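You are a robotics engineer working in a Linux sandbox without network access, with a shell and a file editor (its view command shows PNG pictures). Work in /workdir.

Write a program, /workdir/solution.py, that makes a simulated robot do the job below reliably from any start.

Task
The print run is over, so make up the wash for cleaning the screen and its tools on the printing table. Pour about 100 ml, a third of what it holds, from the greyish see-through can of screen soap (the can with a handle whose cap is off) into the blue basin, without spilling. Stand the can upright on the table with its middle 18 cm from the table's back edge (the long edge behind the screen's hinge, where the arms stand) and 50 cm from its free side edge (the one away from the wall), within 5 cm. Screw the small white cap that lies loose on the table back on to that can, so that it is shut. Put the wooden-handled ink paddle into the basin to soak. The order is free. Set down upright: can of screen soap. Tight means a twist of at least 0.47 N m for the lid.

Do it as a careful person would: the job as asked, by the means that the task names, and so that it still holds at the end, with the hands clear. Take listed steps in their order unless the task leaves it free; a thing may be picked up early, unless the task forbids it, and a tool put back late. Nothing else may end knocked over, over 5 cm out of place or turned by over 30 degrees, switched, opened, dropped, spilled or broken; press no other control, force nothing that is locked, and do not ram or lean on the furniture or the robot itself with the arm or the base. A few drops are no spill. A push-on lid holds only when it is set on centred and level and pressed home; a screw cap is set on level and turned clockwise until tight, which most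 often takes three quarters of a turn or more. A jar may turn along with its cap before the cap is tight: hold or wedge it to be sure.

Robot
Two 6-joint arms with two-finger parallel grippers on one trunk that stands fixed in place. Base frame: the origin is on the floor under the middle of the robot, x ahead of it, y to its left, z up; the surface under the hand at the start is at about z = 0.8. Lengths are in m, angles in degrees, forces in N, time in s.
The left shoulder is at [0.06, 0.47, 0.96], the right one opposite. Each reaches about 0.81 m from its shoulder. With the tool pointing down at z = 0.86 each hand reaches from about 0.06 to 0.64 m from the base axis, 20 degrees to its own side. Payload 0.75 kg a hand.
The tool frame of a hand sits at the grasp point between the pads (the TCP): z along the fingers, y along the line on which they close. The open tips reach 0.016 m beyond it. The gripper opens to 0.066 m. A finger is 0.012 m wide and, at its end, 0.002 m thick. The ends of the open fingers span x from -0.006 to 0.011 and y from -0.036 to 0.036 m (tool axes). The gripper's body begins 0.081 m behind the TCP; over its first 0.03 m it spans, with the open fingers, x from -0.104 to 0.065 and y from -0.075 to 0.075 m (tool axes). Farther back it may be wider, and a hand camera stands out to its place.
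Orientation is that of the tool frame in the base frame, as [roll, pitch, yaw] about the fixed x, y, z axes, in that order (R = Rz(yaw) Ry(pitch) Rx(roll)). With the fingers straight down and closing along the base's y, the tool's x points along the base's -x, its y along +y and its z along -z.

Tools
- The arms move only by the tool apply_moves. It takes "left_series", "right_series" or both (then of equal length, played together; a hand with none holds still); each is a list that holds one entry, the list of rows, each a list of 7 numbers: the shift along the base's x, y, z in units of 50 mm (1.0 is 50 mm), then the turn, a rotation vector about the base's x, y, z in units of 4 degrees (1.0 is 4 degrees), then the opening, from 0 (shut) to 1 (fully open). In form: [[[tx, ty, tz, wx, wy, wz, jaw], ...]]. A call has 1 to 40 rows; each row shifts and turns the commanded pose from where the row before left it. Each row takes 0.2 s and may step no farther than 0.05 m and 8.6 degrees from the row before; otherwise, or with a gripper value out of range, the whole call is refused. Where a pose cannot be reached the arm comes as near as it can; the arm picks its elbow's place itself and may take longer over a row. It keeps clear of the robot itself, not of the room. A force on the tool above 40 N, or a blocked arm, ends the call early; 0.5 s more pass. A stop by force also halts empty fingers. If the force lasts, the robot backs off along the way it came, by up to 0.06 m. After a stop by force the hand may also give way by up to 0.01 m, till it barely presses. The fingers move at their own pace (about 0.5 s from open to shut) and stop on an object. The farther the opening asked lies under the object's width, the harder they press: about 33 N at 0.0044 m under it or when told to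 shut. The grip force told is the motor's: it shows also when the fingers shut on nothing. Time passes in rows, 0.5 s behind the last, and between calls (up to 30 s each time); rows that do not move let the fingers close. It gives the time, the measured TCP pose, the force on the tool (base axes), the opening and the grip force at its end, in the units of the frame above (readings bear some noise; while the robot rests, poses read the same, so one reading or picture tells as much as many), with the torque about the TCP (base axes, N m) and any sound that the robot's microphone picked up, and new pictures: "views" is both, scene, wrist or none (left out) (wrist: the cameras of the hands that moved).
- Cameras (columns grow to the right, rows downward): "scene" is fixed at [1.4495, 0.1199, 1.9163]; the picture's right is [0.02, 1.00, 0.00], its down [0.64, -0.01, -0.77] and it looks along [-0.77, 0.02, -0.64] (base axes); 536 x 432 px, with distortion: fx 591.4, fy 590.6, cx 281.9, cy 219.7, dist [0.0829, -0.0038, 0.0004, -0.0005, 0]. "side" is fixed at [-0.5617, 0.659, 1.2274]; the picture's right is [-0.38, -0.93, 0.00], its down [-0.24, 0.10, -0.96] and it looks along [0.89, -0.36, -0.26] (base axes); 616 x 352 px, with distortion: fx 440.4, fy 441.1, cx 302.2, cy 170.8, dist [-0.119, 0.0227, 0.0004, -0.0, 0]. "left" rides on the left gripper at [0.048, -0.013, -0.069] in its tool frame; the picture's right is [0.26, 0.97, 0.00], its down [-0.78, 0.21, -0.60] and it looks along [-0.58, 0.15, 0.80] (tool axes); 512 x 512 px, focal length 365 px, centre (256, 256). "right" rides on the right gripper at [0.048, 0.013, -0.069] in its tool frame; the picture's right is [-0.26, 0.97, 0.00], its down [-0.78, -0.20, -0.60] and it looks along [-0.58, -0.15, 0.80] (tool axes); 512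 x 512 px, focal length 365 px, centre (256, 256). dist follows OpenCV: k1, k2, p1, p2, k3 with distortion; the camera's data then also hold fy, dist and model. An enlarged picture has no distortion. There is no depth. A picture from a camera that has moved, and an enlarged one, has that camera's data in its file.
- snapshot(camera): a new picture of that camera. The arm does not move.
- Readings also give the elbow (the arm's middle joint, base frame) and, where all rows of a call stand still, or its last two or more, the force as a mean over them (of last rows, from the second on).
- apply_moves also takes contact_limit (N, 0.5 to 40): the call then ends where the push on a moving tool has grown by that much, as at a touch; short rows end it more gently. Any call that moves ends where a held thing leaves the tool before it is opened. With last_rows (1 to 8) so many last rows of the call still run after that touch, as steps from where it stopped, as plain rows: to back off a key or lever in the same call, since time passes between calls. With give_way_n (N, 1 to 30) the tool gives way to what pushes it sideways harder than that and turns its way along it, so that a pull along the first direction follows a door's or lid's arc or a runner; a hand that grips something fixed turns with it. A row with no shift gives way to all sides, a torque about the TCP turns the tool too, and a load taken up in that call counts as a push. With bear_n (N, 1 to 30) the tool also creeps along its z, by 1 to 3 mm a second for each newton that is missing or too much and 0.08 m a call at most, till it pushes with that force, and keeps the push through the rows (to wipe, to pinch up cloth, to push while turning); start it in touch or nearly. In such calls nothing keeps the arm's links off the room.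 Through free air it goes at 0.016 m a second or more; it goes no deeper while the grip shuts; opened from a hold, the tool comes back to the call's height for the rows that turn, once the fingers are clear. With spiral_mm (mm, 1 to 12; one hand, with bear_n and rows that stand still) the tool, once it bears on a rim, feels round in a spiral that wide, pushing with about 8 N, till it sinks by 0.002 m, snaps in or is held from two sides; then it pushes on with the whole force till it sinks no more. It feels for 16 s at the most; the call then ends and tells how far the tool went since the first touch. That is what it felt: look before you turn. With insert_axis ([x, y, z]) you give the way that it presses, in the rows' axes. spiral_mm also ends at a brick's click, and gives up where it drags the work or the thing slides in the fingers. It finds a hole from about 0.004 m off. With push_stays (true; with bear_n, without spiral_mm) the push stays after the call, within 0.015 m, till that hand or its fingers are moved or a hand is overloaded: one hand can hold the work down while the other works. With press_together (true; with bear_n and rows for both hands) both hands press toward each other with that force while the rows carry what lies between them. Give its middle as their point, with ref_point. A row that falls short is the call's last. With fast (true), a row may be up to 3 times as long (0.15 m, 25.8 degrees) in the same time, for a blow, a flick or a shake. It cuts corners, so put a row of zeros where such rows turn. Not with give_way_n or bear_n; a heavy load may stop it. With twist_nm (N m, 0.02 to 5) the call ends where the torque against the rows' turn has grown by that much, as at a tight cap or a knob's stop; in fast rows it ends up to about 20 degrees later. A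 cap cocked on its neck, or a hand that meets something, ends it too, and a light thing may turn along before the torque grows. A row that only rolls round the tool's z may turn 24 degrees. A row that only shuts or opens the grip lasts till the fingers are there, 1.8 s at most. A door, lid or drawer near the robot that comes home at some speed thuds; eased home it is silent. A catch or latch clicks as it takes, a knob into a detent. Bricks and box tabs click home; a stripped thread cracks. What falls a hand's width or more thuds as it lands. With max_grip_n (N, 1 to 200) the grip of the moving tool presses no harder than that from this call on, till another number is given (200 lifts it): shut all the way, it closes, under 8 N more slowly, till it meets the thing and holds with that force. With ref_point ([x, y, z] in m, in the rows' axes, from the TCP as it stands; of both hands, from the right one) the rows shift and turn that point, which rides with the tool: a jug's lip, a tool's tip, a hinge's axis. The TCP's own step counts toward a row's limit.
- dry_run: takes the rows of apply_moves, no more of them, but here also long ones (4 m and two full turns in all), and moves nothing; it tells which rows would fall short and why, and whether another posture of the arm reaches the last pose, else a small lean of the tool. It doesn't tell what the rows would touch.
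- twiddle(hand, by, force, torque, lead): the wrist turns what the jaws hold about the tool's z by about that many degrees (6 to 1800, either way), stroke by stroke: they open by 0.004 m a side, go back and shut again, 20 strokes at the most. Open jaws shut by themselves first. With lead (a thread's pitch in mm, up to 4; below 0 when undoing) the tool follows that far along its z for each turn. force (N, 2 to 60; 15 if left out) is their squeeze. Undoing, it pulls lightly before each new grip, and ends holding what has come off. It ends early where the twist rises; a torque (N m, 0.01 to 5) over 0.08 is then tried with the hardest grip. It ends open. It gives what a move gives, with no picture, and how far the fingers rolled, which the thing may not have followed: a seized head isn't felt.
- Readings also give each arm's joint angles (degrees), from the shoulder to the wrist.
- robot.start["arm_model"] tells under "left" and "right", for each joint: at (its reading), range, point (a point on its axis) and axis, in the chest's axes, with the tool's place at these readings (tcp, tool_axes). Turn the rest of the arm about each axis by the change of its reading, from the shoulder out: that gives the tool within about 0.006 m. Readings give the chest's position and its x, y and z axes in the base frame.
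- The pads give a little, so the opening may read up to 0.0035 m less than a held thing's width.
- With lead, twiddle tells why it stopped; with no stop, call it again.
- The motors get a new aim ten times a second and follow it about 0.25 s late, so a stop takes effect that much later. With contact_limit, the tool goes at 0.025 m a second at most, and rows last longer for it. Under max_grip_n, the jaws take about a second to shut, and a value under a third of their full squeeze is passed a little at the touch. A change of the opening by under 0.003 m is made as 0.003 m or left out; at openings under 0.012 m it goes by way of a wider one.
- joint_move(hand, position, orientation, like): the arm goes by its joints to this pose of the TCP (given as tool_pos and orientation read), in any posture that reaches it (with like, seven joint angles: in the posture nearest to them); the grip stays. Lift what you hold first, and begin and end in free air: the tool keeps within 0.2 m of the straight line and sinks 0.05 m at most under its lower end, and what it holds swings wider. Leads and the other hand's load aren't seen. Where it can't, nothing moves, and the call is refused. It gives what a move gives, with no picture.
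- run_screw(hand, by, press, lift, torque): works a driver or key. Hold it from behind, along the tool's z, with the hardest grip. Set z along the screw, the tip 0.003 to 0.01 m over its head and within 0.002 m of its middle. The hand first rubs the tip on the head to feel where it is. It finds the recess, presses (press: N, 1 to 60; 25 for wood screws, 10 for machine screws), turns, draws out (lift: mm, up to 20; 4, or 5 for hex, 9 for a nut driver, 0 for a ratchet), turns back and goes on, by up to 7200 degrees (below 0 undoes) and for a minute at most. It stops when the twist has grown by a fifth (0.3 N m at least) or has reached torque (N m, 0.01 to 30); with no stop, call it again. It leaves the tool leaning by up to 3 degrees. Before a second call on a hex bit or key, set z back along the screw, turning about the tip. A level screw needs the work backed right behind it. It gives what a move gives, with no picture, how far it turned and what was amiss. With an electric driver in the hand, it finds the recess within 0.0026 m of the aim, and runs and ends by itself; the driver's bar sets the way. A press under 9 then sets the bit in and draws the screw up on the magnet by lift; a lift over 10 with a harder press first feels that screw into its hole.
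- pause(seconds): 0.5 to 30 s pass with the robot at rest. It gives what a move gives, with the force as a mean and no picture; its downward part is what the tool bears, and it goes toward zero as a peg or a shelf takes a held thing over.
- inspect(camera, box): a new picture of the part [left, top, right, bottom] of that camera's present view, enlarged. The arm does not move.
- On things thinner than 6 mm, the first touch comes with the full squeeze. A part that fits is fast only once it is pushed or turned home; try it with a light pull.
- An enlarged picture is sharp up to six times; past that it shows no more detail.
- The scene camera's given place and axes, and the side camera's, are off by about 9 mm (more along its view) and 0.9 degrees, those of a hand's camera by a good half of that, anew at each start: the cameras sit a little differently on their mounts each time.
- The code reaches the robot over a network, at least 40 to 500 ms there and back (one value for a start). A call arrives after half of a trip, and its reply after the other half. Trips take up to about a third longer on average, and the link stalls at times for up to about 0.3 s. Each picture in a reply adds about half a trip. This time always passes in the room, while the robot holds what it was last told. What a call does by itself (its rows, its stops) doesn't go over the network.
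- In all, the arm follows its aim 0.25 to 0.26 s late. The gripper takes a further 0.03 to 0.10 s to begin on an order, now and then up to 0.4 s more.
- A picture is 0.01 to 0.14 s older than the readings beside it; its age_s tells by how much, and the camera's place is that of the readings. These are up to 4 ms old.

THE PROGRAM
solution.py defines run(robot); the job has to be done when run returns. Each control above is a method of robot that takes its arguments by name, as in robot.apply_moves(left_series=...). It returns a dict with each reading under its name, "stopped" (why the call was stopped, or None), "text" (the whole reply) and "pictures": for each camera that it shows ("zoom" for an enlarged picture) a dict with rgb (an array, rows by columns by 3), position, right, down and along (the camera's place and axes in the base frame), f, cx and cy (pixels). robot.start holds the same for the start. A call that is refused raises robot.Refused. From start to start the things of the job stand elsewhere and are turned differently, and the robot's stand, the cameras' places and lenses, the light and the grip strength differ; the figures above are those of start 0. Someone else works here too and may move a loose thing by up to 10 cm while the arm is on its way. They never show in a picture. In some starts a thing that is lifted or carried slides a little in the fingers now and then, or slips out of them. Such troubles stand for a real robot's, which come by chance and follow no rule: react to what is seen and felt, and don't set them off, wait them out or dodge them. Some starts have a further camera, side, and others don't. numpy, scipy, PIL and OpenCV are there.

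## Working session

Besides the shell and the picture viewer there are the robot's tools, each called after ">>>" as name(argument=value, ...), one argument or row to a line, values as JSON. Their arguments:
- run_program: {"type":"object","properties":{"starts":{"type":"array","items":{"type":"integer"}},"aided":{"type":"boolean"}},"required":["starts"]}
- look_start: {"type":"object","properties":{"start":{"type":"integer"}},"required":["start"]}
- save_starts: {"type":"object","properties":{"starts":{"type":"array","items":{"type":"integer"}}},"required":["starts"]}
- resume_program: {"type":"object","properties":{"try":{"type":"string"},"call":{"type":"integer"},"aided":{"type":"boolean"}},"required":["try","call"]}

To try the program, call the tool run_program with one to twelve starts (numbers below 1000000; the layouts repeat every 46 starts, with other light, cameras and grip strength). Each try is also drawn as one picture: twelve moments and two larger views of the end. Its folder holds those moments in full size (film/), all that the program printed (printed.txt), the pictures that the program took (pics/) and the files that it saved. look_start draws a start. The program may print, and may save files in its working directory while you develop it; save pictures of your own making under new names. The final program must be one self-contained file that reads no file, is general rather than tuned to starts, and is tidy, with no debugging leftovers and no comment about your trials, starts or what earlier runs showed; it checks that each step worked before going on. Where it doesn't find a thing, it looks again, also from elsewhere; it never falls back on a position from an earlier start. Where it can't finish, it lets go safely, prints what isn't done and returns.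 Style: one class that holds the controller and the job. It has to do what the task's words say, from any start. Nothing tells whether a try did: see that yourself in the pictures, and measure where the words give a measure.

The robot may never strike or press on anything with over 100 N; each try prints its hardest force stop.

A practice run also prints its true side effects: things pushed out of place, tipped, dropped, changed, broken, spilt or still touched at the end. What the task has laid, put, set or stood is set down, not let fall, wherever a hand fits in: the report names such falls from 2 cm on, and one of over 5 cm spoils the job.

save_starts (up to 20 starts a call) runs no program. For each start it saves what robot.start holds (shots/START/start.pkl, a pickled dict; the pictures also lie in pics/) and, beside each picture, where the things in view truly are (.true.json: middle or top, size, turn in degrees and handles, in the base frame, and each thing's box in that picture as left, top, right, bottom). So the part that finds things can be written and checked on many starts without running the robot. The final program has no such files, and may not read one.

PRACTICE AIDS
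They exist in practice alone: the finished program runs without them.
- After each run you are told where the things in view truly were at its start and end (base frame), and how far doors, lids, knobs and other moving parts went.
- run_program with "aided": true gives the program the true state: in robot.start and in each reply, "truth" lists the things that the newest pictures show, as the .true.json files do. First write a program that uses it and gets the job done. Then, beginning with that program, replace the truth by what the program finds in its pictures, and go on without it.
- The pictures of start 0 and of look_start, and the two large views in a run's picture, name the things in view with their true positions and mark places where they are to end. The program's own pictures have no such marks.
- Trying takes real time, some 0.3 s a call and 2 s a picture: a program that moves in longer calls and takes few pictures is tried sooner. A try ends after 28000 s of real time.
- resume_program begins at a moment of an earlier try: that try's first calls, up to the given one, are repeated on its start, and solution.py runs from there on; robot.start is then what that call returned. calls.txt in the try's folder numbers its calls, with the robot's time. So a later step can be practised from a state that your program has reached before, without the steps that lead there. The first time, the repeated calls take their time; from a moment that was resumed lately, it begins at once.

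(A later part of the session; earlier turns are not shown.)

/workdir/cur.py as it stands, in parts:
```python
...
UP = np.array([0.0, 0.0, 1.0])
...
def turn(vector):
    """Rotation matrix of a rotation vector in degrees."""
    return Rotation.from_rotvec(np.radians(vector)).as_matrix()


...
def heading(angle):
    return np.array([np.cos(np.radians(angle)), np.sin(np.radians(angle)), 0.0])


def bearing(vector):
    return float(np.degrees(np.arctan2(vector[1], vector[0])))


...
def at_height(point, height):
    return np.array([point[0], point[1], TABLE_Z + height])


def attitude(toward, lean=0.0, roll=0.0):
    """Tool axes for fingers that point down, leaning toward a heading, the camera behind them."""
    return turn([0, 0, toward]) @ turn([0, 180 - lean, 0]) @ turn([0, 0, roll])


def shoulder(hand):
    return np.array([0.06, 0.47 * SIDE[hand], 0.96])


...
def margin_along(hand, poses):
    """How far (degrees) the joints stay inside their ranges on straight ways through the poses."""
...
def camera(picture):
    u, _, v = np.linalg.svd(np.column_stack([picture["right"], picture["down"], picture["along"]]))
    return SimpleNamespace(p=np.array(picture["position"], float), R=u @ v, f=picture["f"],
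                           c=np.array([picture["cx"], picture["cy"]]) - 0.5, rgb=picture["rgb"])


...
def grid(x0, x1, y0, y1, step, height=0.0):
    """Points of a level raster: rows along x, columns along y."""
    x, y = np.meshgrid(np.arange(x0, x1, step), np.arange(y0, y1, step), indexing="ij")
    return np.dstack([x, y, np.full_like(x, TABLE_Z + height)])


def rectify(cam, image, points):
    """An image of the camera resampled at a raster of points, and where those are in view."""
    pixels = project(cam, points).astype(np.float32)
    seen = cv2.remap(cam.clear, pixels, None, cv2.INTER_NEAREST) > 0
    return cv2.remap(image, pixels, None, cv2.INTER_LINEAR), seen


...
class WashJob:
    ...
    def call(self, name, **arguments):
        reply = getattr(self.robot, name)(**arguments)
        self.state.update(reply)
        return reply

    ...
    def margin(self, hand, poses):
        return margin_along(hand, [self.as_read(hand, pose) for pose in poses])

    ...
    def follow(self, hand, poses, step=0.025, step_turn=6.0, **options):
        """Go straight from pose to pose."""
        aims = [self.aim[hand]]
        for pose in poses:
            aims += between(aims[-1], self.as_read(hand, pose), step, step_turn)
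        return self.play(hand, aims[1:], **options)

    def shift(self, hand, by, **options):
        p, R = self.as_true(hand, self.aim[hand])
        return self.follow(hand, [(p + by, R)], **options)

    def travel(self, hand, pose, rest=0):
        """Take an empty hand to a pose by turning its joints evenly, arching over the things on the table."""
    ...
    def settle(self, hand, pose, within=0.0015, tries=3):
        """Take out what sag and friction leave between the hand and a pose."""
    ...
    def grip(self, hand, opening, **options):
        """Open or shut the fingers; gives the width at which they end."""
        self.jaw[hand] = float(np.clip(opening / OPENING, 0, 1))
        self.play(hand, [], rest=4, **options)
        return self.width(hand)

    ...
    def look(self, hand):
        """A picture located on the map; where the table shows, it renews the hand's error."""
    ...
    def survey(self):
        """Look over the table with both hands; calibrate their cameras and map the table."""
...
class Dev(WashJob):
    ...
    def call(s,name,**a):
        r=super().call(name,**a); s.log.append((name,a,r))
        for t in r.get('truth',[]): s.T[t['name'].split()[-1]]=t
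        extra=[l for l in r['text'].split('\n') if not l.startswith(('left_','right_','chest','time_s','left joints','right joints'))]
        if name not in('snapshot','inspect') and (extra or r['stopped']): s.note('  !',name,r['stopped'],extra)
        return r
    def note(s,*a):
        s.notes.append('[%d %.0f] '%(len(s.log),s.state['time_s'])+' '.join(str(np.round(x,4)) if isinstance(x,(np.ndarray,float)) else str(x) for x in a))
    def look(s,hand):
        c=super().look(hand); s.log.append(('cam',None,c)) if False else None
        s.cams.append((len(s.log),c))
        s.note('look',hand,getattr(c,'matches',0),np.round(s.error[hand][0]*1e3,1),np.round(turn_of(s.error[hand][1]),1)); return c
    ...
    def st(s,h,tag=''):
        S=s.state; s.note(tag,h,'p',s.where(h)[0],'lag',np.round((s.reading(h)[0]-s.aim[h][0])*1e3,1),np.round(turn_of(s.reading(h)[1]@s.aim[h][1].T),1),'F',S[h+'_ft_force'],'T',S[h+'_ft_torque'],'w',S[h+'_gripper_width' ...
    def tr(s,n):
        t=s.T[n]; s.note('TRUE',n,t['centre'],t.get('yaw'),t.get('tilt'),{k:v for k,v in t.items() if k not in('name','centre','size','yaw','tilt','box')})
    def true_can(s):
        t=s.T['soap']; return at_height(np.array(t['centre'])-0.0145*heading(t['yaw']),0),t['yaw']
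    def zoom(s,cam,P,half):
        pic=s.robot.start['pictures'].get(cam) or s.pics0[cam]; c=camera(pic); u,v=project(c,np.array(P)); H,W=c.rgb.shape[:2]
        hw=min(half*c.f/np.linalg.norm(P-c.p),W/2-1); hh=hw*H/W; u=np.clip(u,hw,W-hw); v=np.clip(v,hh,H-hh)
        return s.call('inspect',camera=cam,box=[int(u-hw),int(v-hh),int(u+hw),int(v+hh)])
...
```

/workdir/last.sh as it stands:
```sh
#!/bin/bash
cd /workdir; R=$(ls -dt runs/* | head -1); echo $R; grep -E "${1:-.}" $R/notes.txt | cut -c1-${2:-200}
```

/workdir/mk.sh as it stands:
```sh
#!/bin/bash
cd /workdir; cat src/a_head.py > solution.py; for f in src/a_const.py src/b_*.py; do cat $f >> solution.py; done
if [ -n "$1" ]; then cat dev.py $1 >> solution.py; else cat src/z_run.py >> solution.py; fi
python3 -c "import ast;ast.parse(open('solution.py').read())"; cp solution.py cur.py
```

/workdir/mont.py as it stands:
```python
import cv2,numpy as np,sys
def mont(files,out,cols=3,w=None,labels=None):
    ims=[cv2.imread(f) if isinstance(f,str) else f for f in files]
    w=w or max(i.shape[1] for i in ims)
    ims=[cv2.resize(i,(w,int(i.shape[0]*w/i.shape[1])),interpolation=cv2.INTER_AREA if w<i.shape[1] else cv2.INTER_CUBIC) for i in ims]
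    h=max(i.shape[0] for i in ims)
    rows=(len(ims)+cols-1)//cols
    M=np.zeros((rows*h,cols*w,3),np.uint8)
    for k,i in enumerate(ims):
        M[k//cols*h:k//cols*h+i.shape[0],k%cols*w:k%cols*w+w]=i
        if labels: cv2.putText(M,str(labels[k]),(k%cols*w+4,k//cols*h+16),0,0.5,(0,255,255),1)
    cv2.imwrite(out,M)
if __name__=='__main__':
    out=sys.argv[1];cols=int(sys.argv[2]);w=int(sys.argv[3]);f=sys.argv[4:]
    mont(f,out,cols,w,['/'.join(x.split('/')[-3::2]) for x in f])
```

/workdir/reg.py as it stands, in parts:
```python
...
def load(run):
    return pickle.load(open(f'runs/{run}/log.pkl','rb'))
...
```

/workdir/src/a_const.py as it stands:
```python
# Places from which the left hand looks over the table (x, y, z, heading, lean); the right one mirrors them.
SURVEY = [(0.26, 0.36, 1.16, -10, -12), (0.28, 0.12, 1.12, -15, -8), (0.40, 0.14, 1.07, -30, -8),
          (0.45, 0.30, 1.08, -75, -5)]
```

```bash
cd /workdir; ./last.sh . 170 | sed 's/F \[.*T \[[^]]*\]//'
```

```text
runs/009_start0
[0 0] ===== 8 0.063 0.112
[6 10] shut left p [0.4243 0.0605 0.912 ] lag [-2.1  2.8 -1.5] [-0.1  0.2 -0.1]  w 0.0159 33.1 q [-49  36  66   2  71 -21]
[7 12]   ! apply_moves stopped in row 5 (left hand): the held thing left the tool; the commanded pose is now the measured one ['stopped in row 5 (left hand): the held thi
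[7 12] up left p [0.4238 0.06   0.9413] lag [0. 0. 0.] [0. 0. 0.]  w 0.0 25.8 q [-49  36  60   2  78 -21]
[8 12] TRUE soap [0.474, 0.034, 0.881] 151.0 0 {'foot_top_z': [0.8, 0.963]}
[12 19] ===== 5 0.063 0.098
[18 29] shut left p [0.436  0.0564 0.8939] lag [-0.3  0.9  0.7] [-0.2  0.   0.1]  w 0.0151 32.6 q [-48  42  58   1  76 -19]
[19 31]   ! apply_moves stopped in row 8 (left hand): the held thing left the tool; the commanded pose is now the measured one ['stopped in row 8 (left hand): the held th
[19 31] up left p [0.4356 0.057  0.9313] lag [0. 0. 0.] [0. 0. 0.]  w 0.0 25.7 q [-48  42  51   1  84 -19]
[20 31] TRUE soap [0.478, 0.039, 0.897] 150.0 30 {'foot_top_z': [0.795, 0.998]}
[24 38] ===== 25 0.058 0.1
[28 45] shut left p [0.4374 0.0833 0.901 ] lag [-0.9  1.2  6. ] [-0.7  0.2  0. ]  w 0.0177 33.0 q [-44  25  90  -5  40   8]
[29 48] up left p [0.4358 0.0842 0.9226] lag [ -2.5   2.1 -22.4] [ 1.3  2.2 -0.2]  w 0.0177 33.4 q [-44  24  86  -4  48   7]
[30 48] TRUE soap [0.46, 0.054, 0.892] 128.0 15 {'foot_top_z': [0.799, 0.986]}
[34 55] ===== 45 0.056 0.13
[38 62] shut left p [0.438  0.0835 0.9315] lag [-1.   1.9  6.2] [-0.6  0.2 -0.3]  w 0.0151 32.8 q [-43  16 106 -27  14  32]
[39 65] up left p [0.4381 0.0835 0.9547] lag [ -0.9   1.9 -20.6] [ 1.2  2.  -0.3]  w 0.0151 33.2 q [-43  15 102 -17  22  21]
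[40 65] TRUE soap [0.455, 0.062, 0.893] 129.0 17 {'foot_top_z': [0.798, 0.989]}
[44 71] ===== 20 0.056 0.092
[49 80] shut left p [0.438  0.0881 0.8911] lag [-1.5  2.2  5.6] [-0.6  0.1 -0.1]  w 0.0169 33.1 q [-44  28  86  -5  47  12]
[50 82] up left p [0.4367 0.088  0.9155] lag [ -2.8   2.1 -20. ] [ 1.   2.1 -0.4]  w 0.0166 32.8 q [-44  27  81  -5  55  12]
[51 82] TRUE soap [0.459, 0.057, 0.894] 126.0 18 {'foot_top_z': [0.798, 0.99]}
[55 89] ===== 35 0.045 0.135
[61 99] shut left p [0.4425 0.0753 0.9359] lag [0.3 0.7 9. ] [-1.2 -0.2 -0.4]  w 0.0156 33.7 q [-44  20  94 -12  31  18]
[62 102] up left p [0.4412 0.0756 0.9537] lag [ -1.    1.  -23.2] [ 1.3  2.5 -0.5]  w 0.0153 33.3 q [-44  20  89 -10  40  16]
[63 102] TRUE soap [0.452, 0.056, 0.895] 122.0 10 {'foot_top_z': [0.804, 0.986]}
```

```bash
cd /workdir; cat > k1.py <<'E'
from cur import *
def pose(p,az,lean,roll,t): return p,turn(t*heading(az))@attitude(az,lean,roll)
for axis,b in(((.479,.031),(.418,.407)),((.505,-.07),(.468,.224)),((.455,.13),(.41,.465))):
  print(axis,b,bearing(np.array([*axis,0])-shoulder('left')))
  for lean in(30,50,70,90):
    for roll in(0,180):
        g=[(round(margin_along('left',[pose(at_height(axis,z)-d*heading(az),az,lean,roll,0) for d,z in((.05,.2),(0,.155),(0,.32))])),az) for az in range(-150,60,15)]
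        pr=[(round(margin_along('left',[pose(at_height(b,.31-t*.001),az,lean,roll,sg*t) for t in range(0,111,10)])),az,sg) for az in range(-180,180,15) for sg in(1,-1)]
        g=[x for x in g if x[0]>3];pr=sorted([x for x in pr if x[0]>3],reverse=True)
        if g and pr: print('  ',lean,roll,'grasp',[x[1] for x in g],'pour+',sorted(x[1] for x in pr if x[2]>0),'pour-',sorted(x[1] for x in pr if x[2]<0))
E
python3 k1.py
```

```text
(0.479, 0.031) (0.418, 0.407) -46.3353241383935
   50 0 grasp [-90, -75, -60, -45, -30, -15, 0] pour+ [-30, -15, 0, 15, 30] pour- [-60, -45, -30, -15, 0]
   50 180 grasp [-90, -75, -60, -30, -15, 0] pour+ [-105, -90, -75, -60, 0, 15, 30] pour- [-60, -45, -30, -15, 45, 60, 75, 90]
   70 0 grasp [-105, -90, -75, -60, -30, -15, 0, 15] pour+ [0, 15, 30, 45, 60] pour- [-75, -60, -45, -30]
   70 180 grasp [-105, -90, -75, -60, -30, -15, 0, 15] pour+ [-105, -90, -75, -60, -45, 0, 15, 30, 45, 60] pour- [-75, -60, -45, -30, 30, 45, 60, 75, 90]
   90 0 grasp [-105, -90, -75, -60, -30, -15, 0, 15] pour+ [0, 15, 30, 45, 60, 75] pour- [-90, -75, -60, -45, -30]
   90 180 grasp [-105, -90, -75, -60, -30, -15, 0, 15] pour+ [-90, -75, -60, -45, -30, 0, 15, 30, 45, 60, 75] pour- [-90, -75, -60, -45, -30, 0, 15, 30, 45, 60, 75]
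(0.505, -0.07) (0.468, 0.224) -50.508949698216064
   70 0 grasp [-75, -30] pour+ [-15, 0, 15, 30, 45] pour- [-105, -90, -75, -60, -45]
   70 180 grasp [-75, -30] pour+ [-120, -105, -90, -75, -60, -15, 0, 15, 30] pour- [-90, -75, -60, -45, 0, 15, 30, 45, 60]
   90 0 grasp [-90, -75, -60, -30, -15] pour+ [-15, 0, 15, 30, 45, 60] pour- [-120, -105, -90, -75, -60, -45]
   90 180 grasp [-90, -75, -60, -30, -15] pour+ [-120, -105, -90, -75, -60, -45, -15, 0, 15, 30, 45] pour- [-105, -90, -75, -60, -45, -15, 0, 15, 30, 45, 60]
(0.455, 0.13) (0.41, 0.465) -40.72053646975477
   30 0 grasp [-105, -90, -75, -60, -45, -30, -15, 0, 15, 30] pour+ [-45, -30, -15, 0, 15] pour- [-15, 0, 15, 30, 45]
   30 180 grasp [-105, -90, -75, -60, -30, -15, 0, 15, 30] pour+ [-120, -105, -90, -75, 15] pour- [-15, 75, 90, 105, 120]
   50 0 grasp [-120, -105, -90, -75, -60, -15, 0, 15, 30] pour+ [-15, 0, 15, 30, 45] pour- [-45, -30, -15, 0, 15]
   50 180 grasp [-120, -105, -90, -75, -60, -15, 0, 15, 30] pour+ [-105, -90, -75, -60, 15, 30, 45] pour- [-45, -30, -15, 45, 60, 75, 90, 105]
   70 0 grasp [-120, -105, -90, -75, -60, -30, -15, 0, 15, 30, 45] pour+ [15, 30, 45, 60, 75] pour- [-75, -60, -45, -30, -15]
   70 180 grasp [-120, -105, -90, -75, -60, -30, -15, 0, 15, 30, 45] pour+ [-90, -75, -60, -45, -30, 15, 30, 45, 60, 75] pour- [-75, -60, -45, -30, -15, 30, 45, 60, 75, 90]
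   90 0 grasp [-120, -105, -90, -75, -60, -15, 0, 15, 30, 45] pour+ [15, 30, 45, 60, 75, 90] pour- [-90, -75, -60, -45, -30, -15]
   90 180 grasp [-120, -105, -90, -75, -60, -30, -15, 0, 15, 30, 45] pour+ [-90, -75, -60, -45, -30, -15, 15, 30, 45, 60, 75, 90] pour- [-90, -75, -60, -45, -30, -15, 15, 30, 45, 60, 75, 90]
```

```bash
cd /workdir; cat > e6.py <<'E'
def experiment(s):
    s.views=s.survey(); h='left'
    axis,yaw=s.true_can(); lean=75; az=-72
    R=attitude(az,lean,180); p=at_height(axis,0.156)+0.003*R[:,0]*-1
    s.travel(h,(p-0.07*R[:,2]+0.08*UP,R)); s.follow(h,[(p-0.06*R[:,2],R)],rest=2); s.look(h)
    s.follow(h,[(p,R)],step=0.012,rest=1); s.settle(h,(p,R)); s.st(h); s.look(h)
    s.grip(h,0); s.st(h,'shut'); s.look(h); s.tr('soap')
    s.shift(h,0.06*UP,step=0.012,rest=2); s.st(h,'up'); s.look(h); s.tr('soap')
    s.shift(h,0.14*UP,rest=2); s.st(h,'up'); s.look(h); s.tr('soap')
    b=np.array(s.T['basin']['centre']); az=-65
    def P(t): return at_height(b-0.03*heading(az+90),0.025+max(0.205,0.14+0.16*np.cos(np.radians(t))+0.04*np.sin(np.radians(t)))),turn(-t*heading(az))@attitude(az,lean,180)
    s.note(s.margin(h,[P(t) for t in range(0,111,10)]))
    s.follow(h,[P(0)],rest=2); s.look(h); s.tr('soap')
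    prev=0
    for t in(45,70,80,84,88,91,94,97,100,103,106):
        s.follow(h,[P(x) for x in np.linspace(prev,t,5)[1:]],step_turn=4,rest=4); prev=t
        s.st(h,t); s.call('snapshot',camera='left'); s.zoom('scene',b+0.07*UP,0.2); s.tr('soap')
    s.follow(h,[P(x) for x in range(90,-1,-10)],rest=2); s.look(h); s.tr('soap'); s.zoom('scene',b,0.2)
    s.follow(h,[(p+0.2*UP,R),(p+0.04*UP,R)],rest=2); s.look(h); s.tr('soap')
    s.shift(h,-0.04*UP,step=0.005,rest=2); s.st(h); s.grip(h,0.066); s.follow(h,[(p-0.06*R[:,2],R)],rest=2); s.look(h); s.tr('soap')
    s.zoom('side',at_height(axis,0.08),0.19)
E
./mk.sh e6.py
```

```text
(no output)
```

>>> run_program(
  starts=[30],
  aided=true,
)

```text
start 30: the program ran to its end; ended at 103 s after 78 calls; force stops 0; side effects: none; picture: runs/010_start30/film.png
truly, at the start (base frame, m): can of screen soap middle [0.519, 0.079, 0.881], turned -36.0 degrees; blue basin middle [0.43, 0.36, 0.856], turned 90.0 degrees; back strip of the printing table top [0.395, 0.18, 0.8], turned 90.0 degrees; ink paddle middle [0.295, 0.05, 0.806], turned -95.0 degrees
truly, at the end (base frame, m): can of screen soap middle [0.526, 0.088, 0.881], turned -36.0 degrees; blue basin middle [0.438, 0.325, 0.856], turned 92.0 degrees; back strip of the printing table top [0.395, 0.18, 0.8], turned 90.0 degrees; ink paddle middle [0.295, 0.05, 0.806], turned -95.0 degrees; lid middle [0.42, -0.06, 0.808], turned 90.0 degrees; clear tape on the mesh middle [0.785, 0.2, 0.811], its own corners [[0.797, 0.075, 0.811], [0.797, 0.325, 0.811], [0.773, 0.325, 0.811], [0.773, 0.075, 0.811]], 100% lying open; strip of yellow tape middle [0.714, 0.377, 0.846], turned 76.0 degrees; pink squeegee middle [0.68, -0.171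, 0.81], turned -74.0 degrees
```

```bash
cd /workdir; ./last.sh . 200 | sed "s/F \[.*T \[[^]]*\]//; s/{'foot_top_z'://"
```

```text
runs/010_start30
[23 37] look left 654 [ 3.2 -0.8  3.7] [-1.7  1.6  0.2]
[26 42]  left p [0.5067 0.0875 0.953 ] lag [-2.7  4.3 -3.1] [1.6 1.2 0.7]  w 0.0661 0.1 q [ -28   29  100 -108   45  -49]
[27 42] look left 430 [ 4.4 -0.7  3.8] [-1.6  1.7  0.3]
[28 44] shut left p [0.5084 0.0865 0.9538] lag [-2.2  3.2 -2.4] [1.3 1.  0.7]  w 0.0297 32.9 q [ -28   29   99 -108   45  -48]
[29 44] look left 411 [ 4.3 -0.8  3.9] [-1.5  1.7  0.3]
[29 44] TRUE soap [0.523, 0.08, 0.882] -37.0 0  [0.8, 0.963]}
[30 46] up left p [0.5078 0.0848 0.9804] lag [ -2.7   1.6 -35.9] [3.2 3.6 0.6]  w 0.0294 32.6 q [-28  26  97 -99  42 -61]
[31 46] look left 406 [ 3.5 -1.6  3.7] [-1.5  1.9  0. ]
[31 46] TRUE soap [0.52, 0.079, 0.907] -38.0 1  [0.824, 0.99]}
[32 49] up left p [0.5164 0.0795 1.1176] lag [  6.7  -2.9 -38.5] [3.2 3.7 0.7]  w 0.0294 33.2 q [-28  18  81 -73  44 -96]
[33 49] look left 32 [ 1.6 -1.5  1.6] [-1.   2.3 -0.7]
[33 49] TRUE soap [0.526, 0.074, 1.042] -38.0 2  [0.959, 1.126]}
[33 49] 23.0507
[35 53] look left 73 [ 2.1 -2.4  2.9] [-2.1  1.4 -0.5]
[35 53] TRUE soap [0.43, 0.305, 1.046] -29.0 1  [0.963, 1.129]}
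[36 57] 45 left p [0.4086 0.3126 1.1077] lag [-2.2  0.2  1.2] [ 2.5 -0.6 -0.5]  w 0.0294 32.8 q [   6   -8  119  -80   77 -113]
[38 57] TRUE soap [0.378, 0.287, 1.05] -37.0 41  [0.943, 1.156]}
[39 60] 70 left p [0.4076 0.3117 1.0576] lag [-3.2 -0.7  0.3] [ 2.1 -0.5 -1.2]  w 0.0294 32.4 q [   7    2  124  -85   82 -123]
[41 60] TRUE soap [0.359, 0.277, 1.024] -48.0 67  [0.929, 1.119]}
[42 63] 80 left p [0.4087 0.3122 1.0332] lag [-2.1 -0.2  1. ] [ 2.2 -0.9 -1.5]  w 0.0294 32.9 q [   7    6  125  -87   84 -126]
[44 63] TRUE soap [0.356, 0.276, 1.011] -54.0 76  [0.925, 1.097]}
[45 66] 84 left p [0.4084 0.3121 1.0296] lag [-2.4 -0.3 -0.4] [ 2.2 -0.7 -1.3]  w 0.0294 32.8 q [   7    7  126  -87   85 -128]
[47 66] TRUE soap [0.354, 0.275, 1.013] -57.0 80  [0.931, 1.094]}
[48 68] 88 left p [0.408  0.3124 1.031 ] lag [-2.8  0.   1. ] [ 1.8 -0.8 -1.2]  w 0.0294 33.0 q [   8    8  126  -88   86 -132]
[50 68] TRUE soap [0.353, 0.274, 1.019] -59.0 84  [0.943, 1.095]}
[51 71] 91 left p [0.408  0.3122 1.0299] lag [-2.8 -0.2 -0.1] [ 1.8 -0.3 -1.3]  w 0.0294 32.9 q [   8    8  126  -89   86 -134]
[53 71] TRUE soap [0.352, 0.274, 1.022] -62.0 88  [0.951, 1.094]}
[54 74] 94 left p [0.4078 0.3123 1.0305] lag [-3.  -0.1  0.5] [ 1.8 -0.6 -1.5]  w 0.0294 32.3 q [   8    9  126  -89   87 -136]
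[56 74] TRUE soap [0.352, 0.274, 1.026] -64.0 90  [0.957, 1.096]}
[57 76] 97 left p [0.4084 0.3124 1.0306] lag [-2.4  0.   0.6] [ 1.7 -0.9 -1.5]  w 0.0294 32.4 q [   8    9  126  -90   88 -138]
[59 76] TRUE soap [0.352, 0.274, 1.03] -66.0 93  [0.957, 1.103]}
[60 79] 100 left p [0.4089 0.3124 1.0313] lag [-1.9  0.   1.3] [ 1.7 -0.6 -1.2]  w 0.0294 32.6 q [   8    9  126  -91   88 -141]
[62 79] TRUE soap [0.353, 0.274, 1.035] -68.0 96  [0.958, 1.112]}
[63 82] 103 left p [0.4086 0.3124 1.0315] lag [-2.2  0.   1.5] [ 1.3 -0.3 -1.3]  w 0.0294 32.2 q [   8   10  127  -92   89 -144]
[65 82] TRUE soap [0.353, 0.274, 1.04] -70.0 100  [0.958, 1.121]}
[66 84] 106 left p [0.4087 0.3127 1.0323] lag [-2.1  0.3  2.3] [ 1.3 -0.5 -1.4]  w 0.0294 32.7 q [   8   10  127  -92   89 -146]
[68 84] TRUE soap [0.353, 0.275, 1.044] -72.0 103  [0.959, 1.129]}
[70 90] look left 75 [ 1.7 -2.1  2.9] [-2.1  1.4 -0.4]
[70 90] TRUE soap [0.428, 0.31, 1.046] -30.0 0  [0.964, 1.128]}
[73 95] look left 374 [ 3.1 -0.9  3.3] [-1.5  1.8  0.1]
[73 95] TRUE soap [0.526, 0.087, 0.92] -36.0 2  [0.837, 1.003]}
[74 99]  left p [0.5081 0.0918 0.9551] lag [-0.3  2.4  1.6] [1.4 0.5 0.7]  w 0.0291 30.9 q [ -28   28  100 -106   42  -51]
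[77 103] look left 439 [ 3.7 -0.9  3.7] [-1.7  1.6  0.3]
[77 103] TRUE soap [0.526, 0.088, 0.881] -36.0 0  [0.8, 0.963]}
```

```bash
cd /workdir; R=runs/010_start30; L=($(ls $R/pics/*left.png)); Z=($(ls $R/pics/*zoom.png)); python3 mont.py v/a.png 5 380 ${L[7]} ${L[12]} ${L[13]} ${L[15]} ${L[16]} ${L[17]} ${L[18]} ${L[19]} ${L[20]} ${L[21]};  python3 mont.py v/b.png 4 440 ${Z[0]} ${Z[3]} ${Z[5]} ${Z[6]} ${Z[7]} ${Z[9]} ${Z[11]} ${Z[12]}
```

```text
(no output)
```

View /workdir/v/a.png

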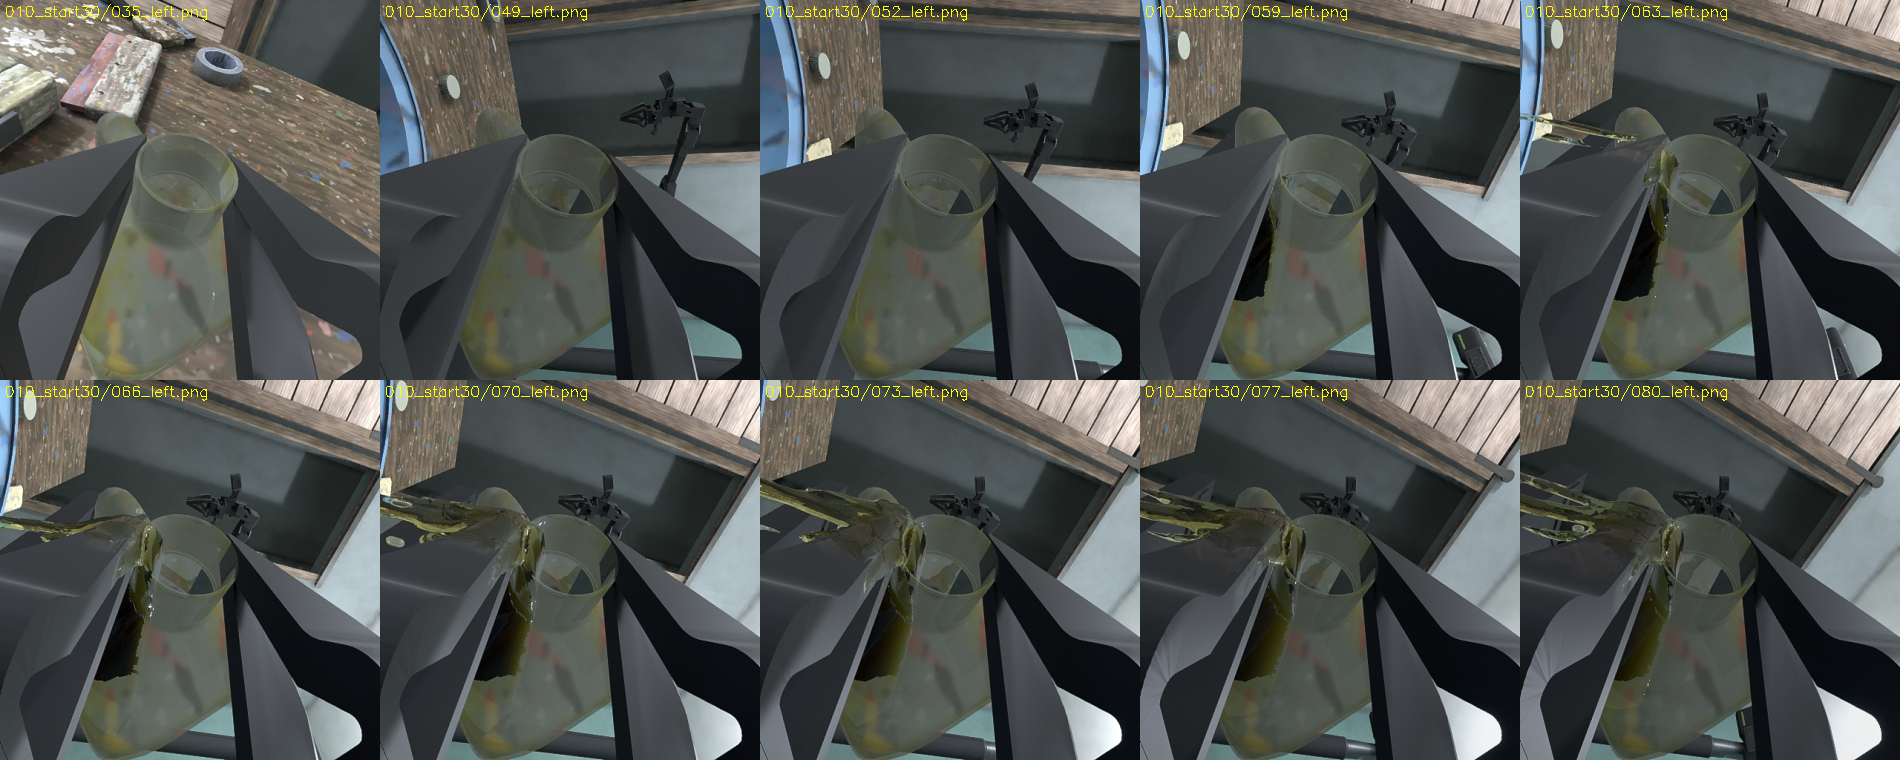

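View /workdir/v/b.png

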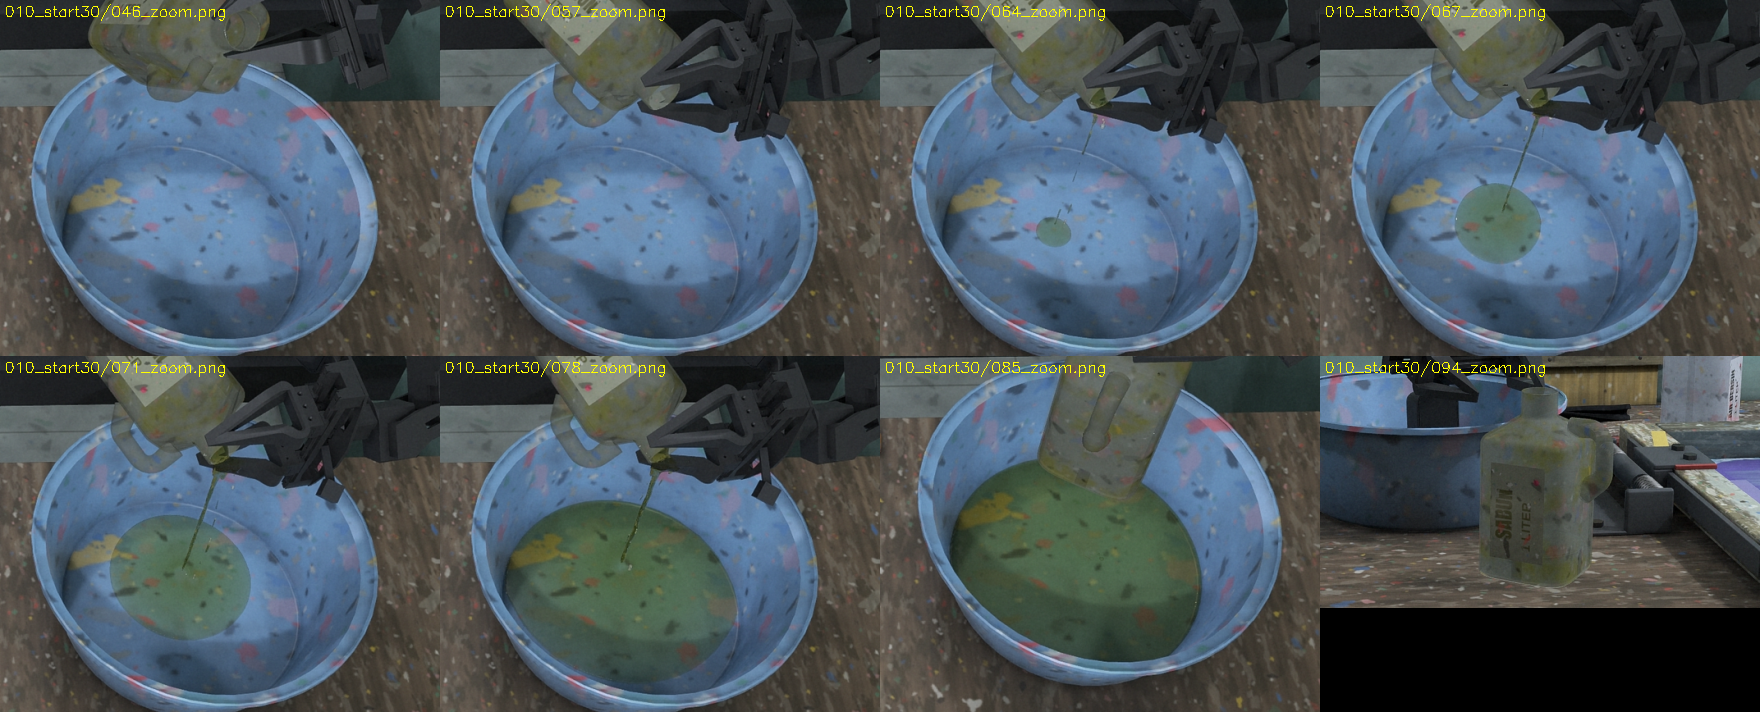

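```bash
cd /workdir; cat > p1.py <<'E'
from cur import *
import pickle
from mont import mont
g=np.mgrid[-.04:.04:.0008,-.04:.04:.0008,0:.163:.0008].reshape(3,-1)+.0004
r=np.hypot(g[0],g[1]);ins=r<np.interp(g[2],[0,.125,.143,.163],[.04,.04,.015,.015]);g=g[:,ins]
print(ins.sum()*.512e-3,[(t,round((( g[2]-.163)*np.cos(np.radians(t))-(g[0]-.015)*np.sin(np.radians(t))<0).sum()*.512e-3)) for t in range(78,104,2)])
D=pickle.load(open('runs/010_start30/log.pkl','rb'))
Z=[camera(r['pictures']['zoom']) for n,a,r in D['log'] if n=='inspect']
ims=[]
for c in Z[4:12]:
    c.clear=np.ones(c.rgb.shape[:2],np.uint8);P=grid(.28,.58,.17,.47,.001,.003);im,_=rectify(c,c.rgb,P);ims.append(im[...,::-1].copy())
    f=im.astype(float);m=(f[...,1]>f[...,2]*1.0)&(f[...,1]>f[...,0]*1.15);m=cv2.morphologyEx(m.astype(np.uint8),cv2.MORPH_CLOSE,np.ones((9,9)));print(round(np.sqrt(m.sum()/np.pi)),end=' ')
mont(ims,'v/a.png',8,240)
s=Z[12].rgb[...,::-1];cv2.imwrite('v/b.png',cv2.resize(np.clip(s[20:340,180:450]*1.8,0,255).astype(np.uint8),None,fx=2,fy=2,interpolation=cv2.INTER_CUBIC))
E
python3 p1.py
```

```text
688.959488 [(78, 392), (80, 355), (82, 319), (84, 282), (86, 246), (88, 211), (90, 175), (92, 144), (94, 113), (96, 85), (98, 61), (100, 42), (102, 29)]
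3 14 39 65 84 97 102 99 
```

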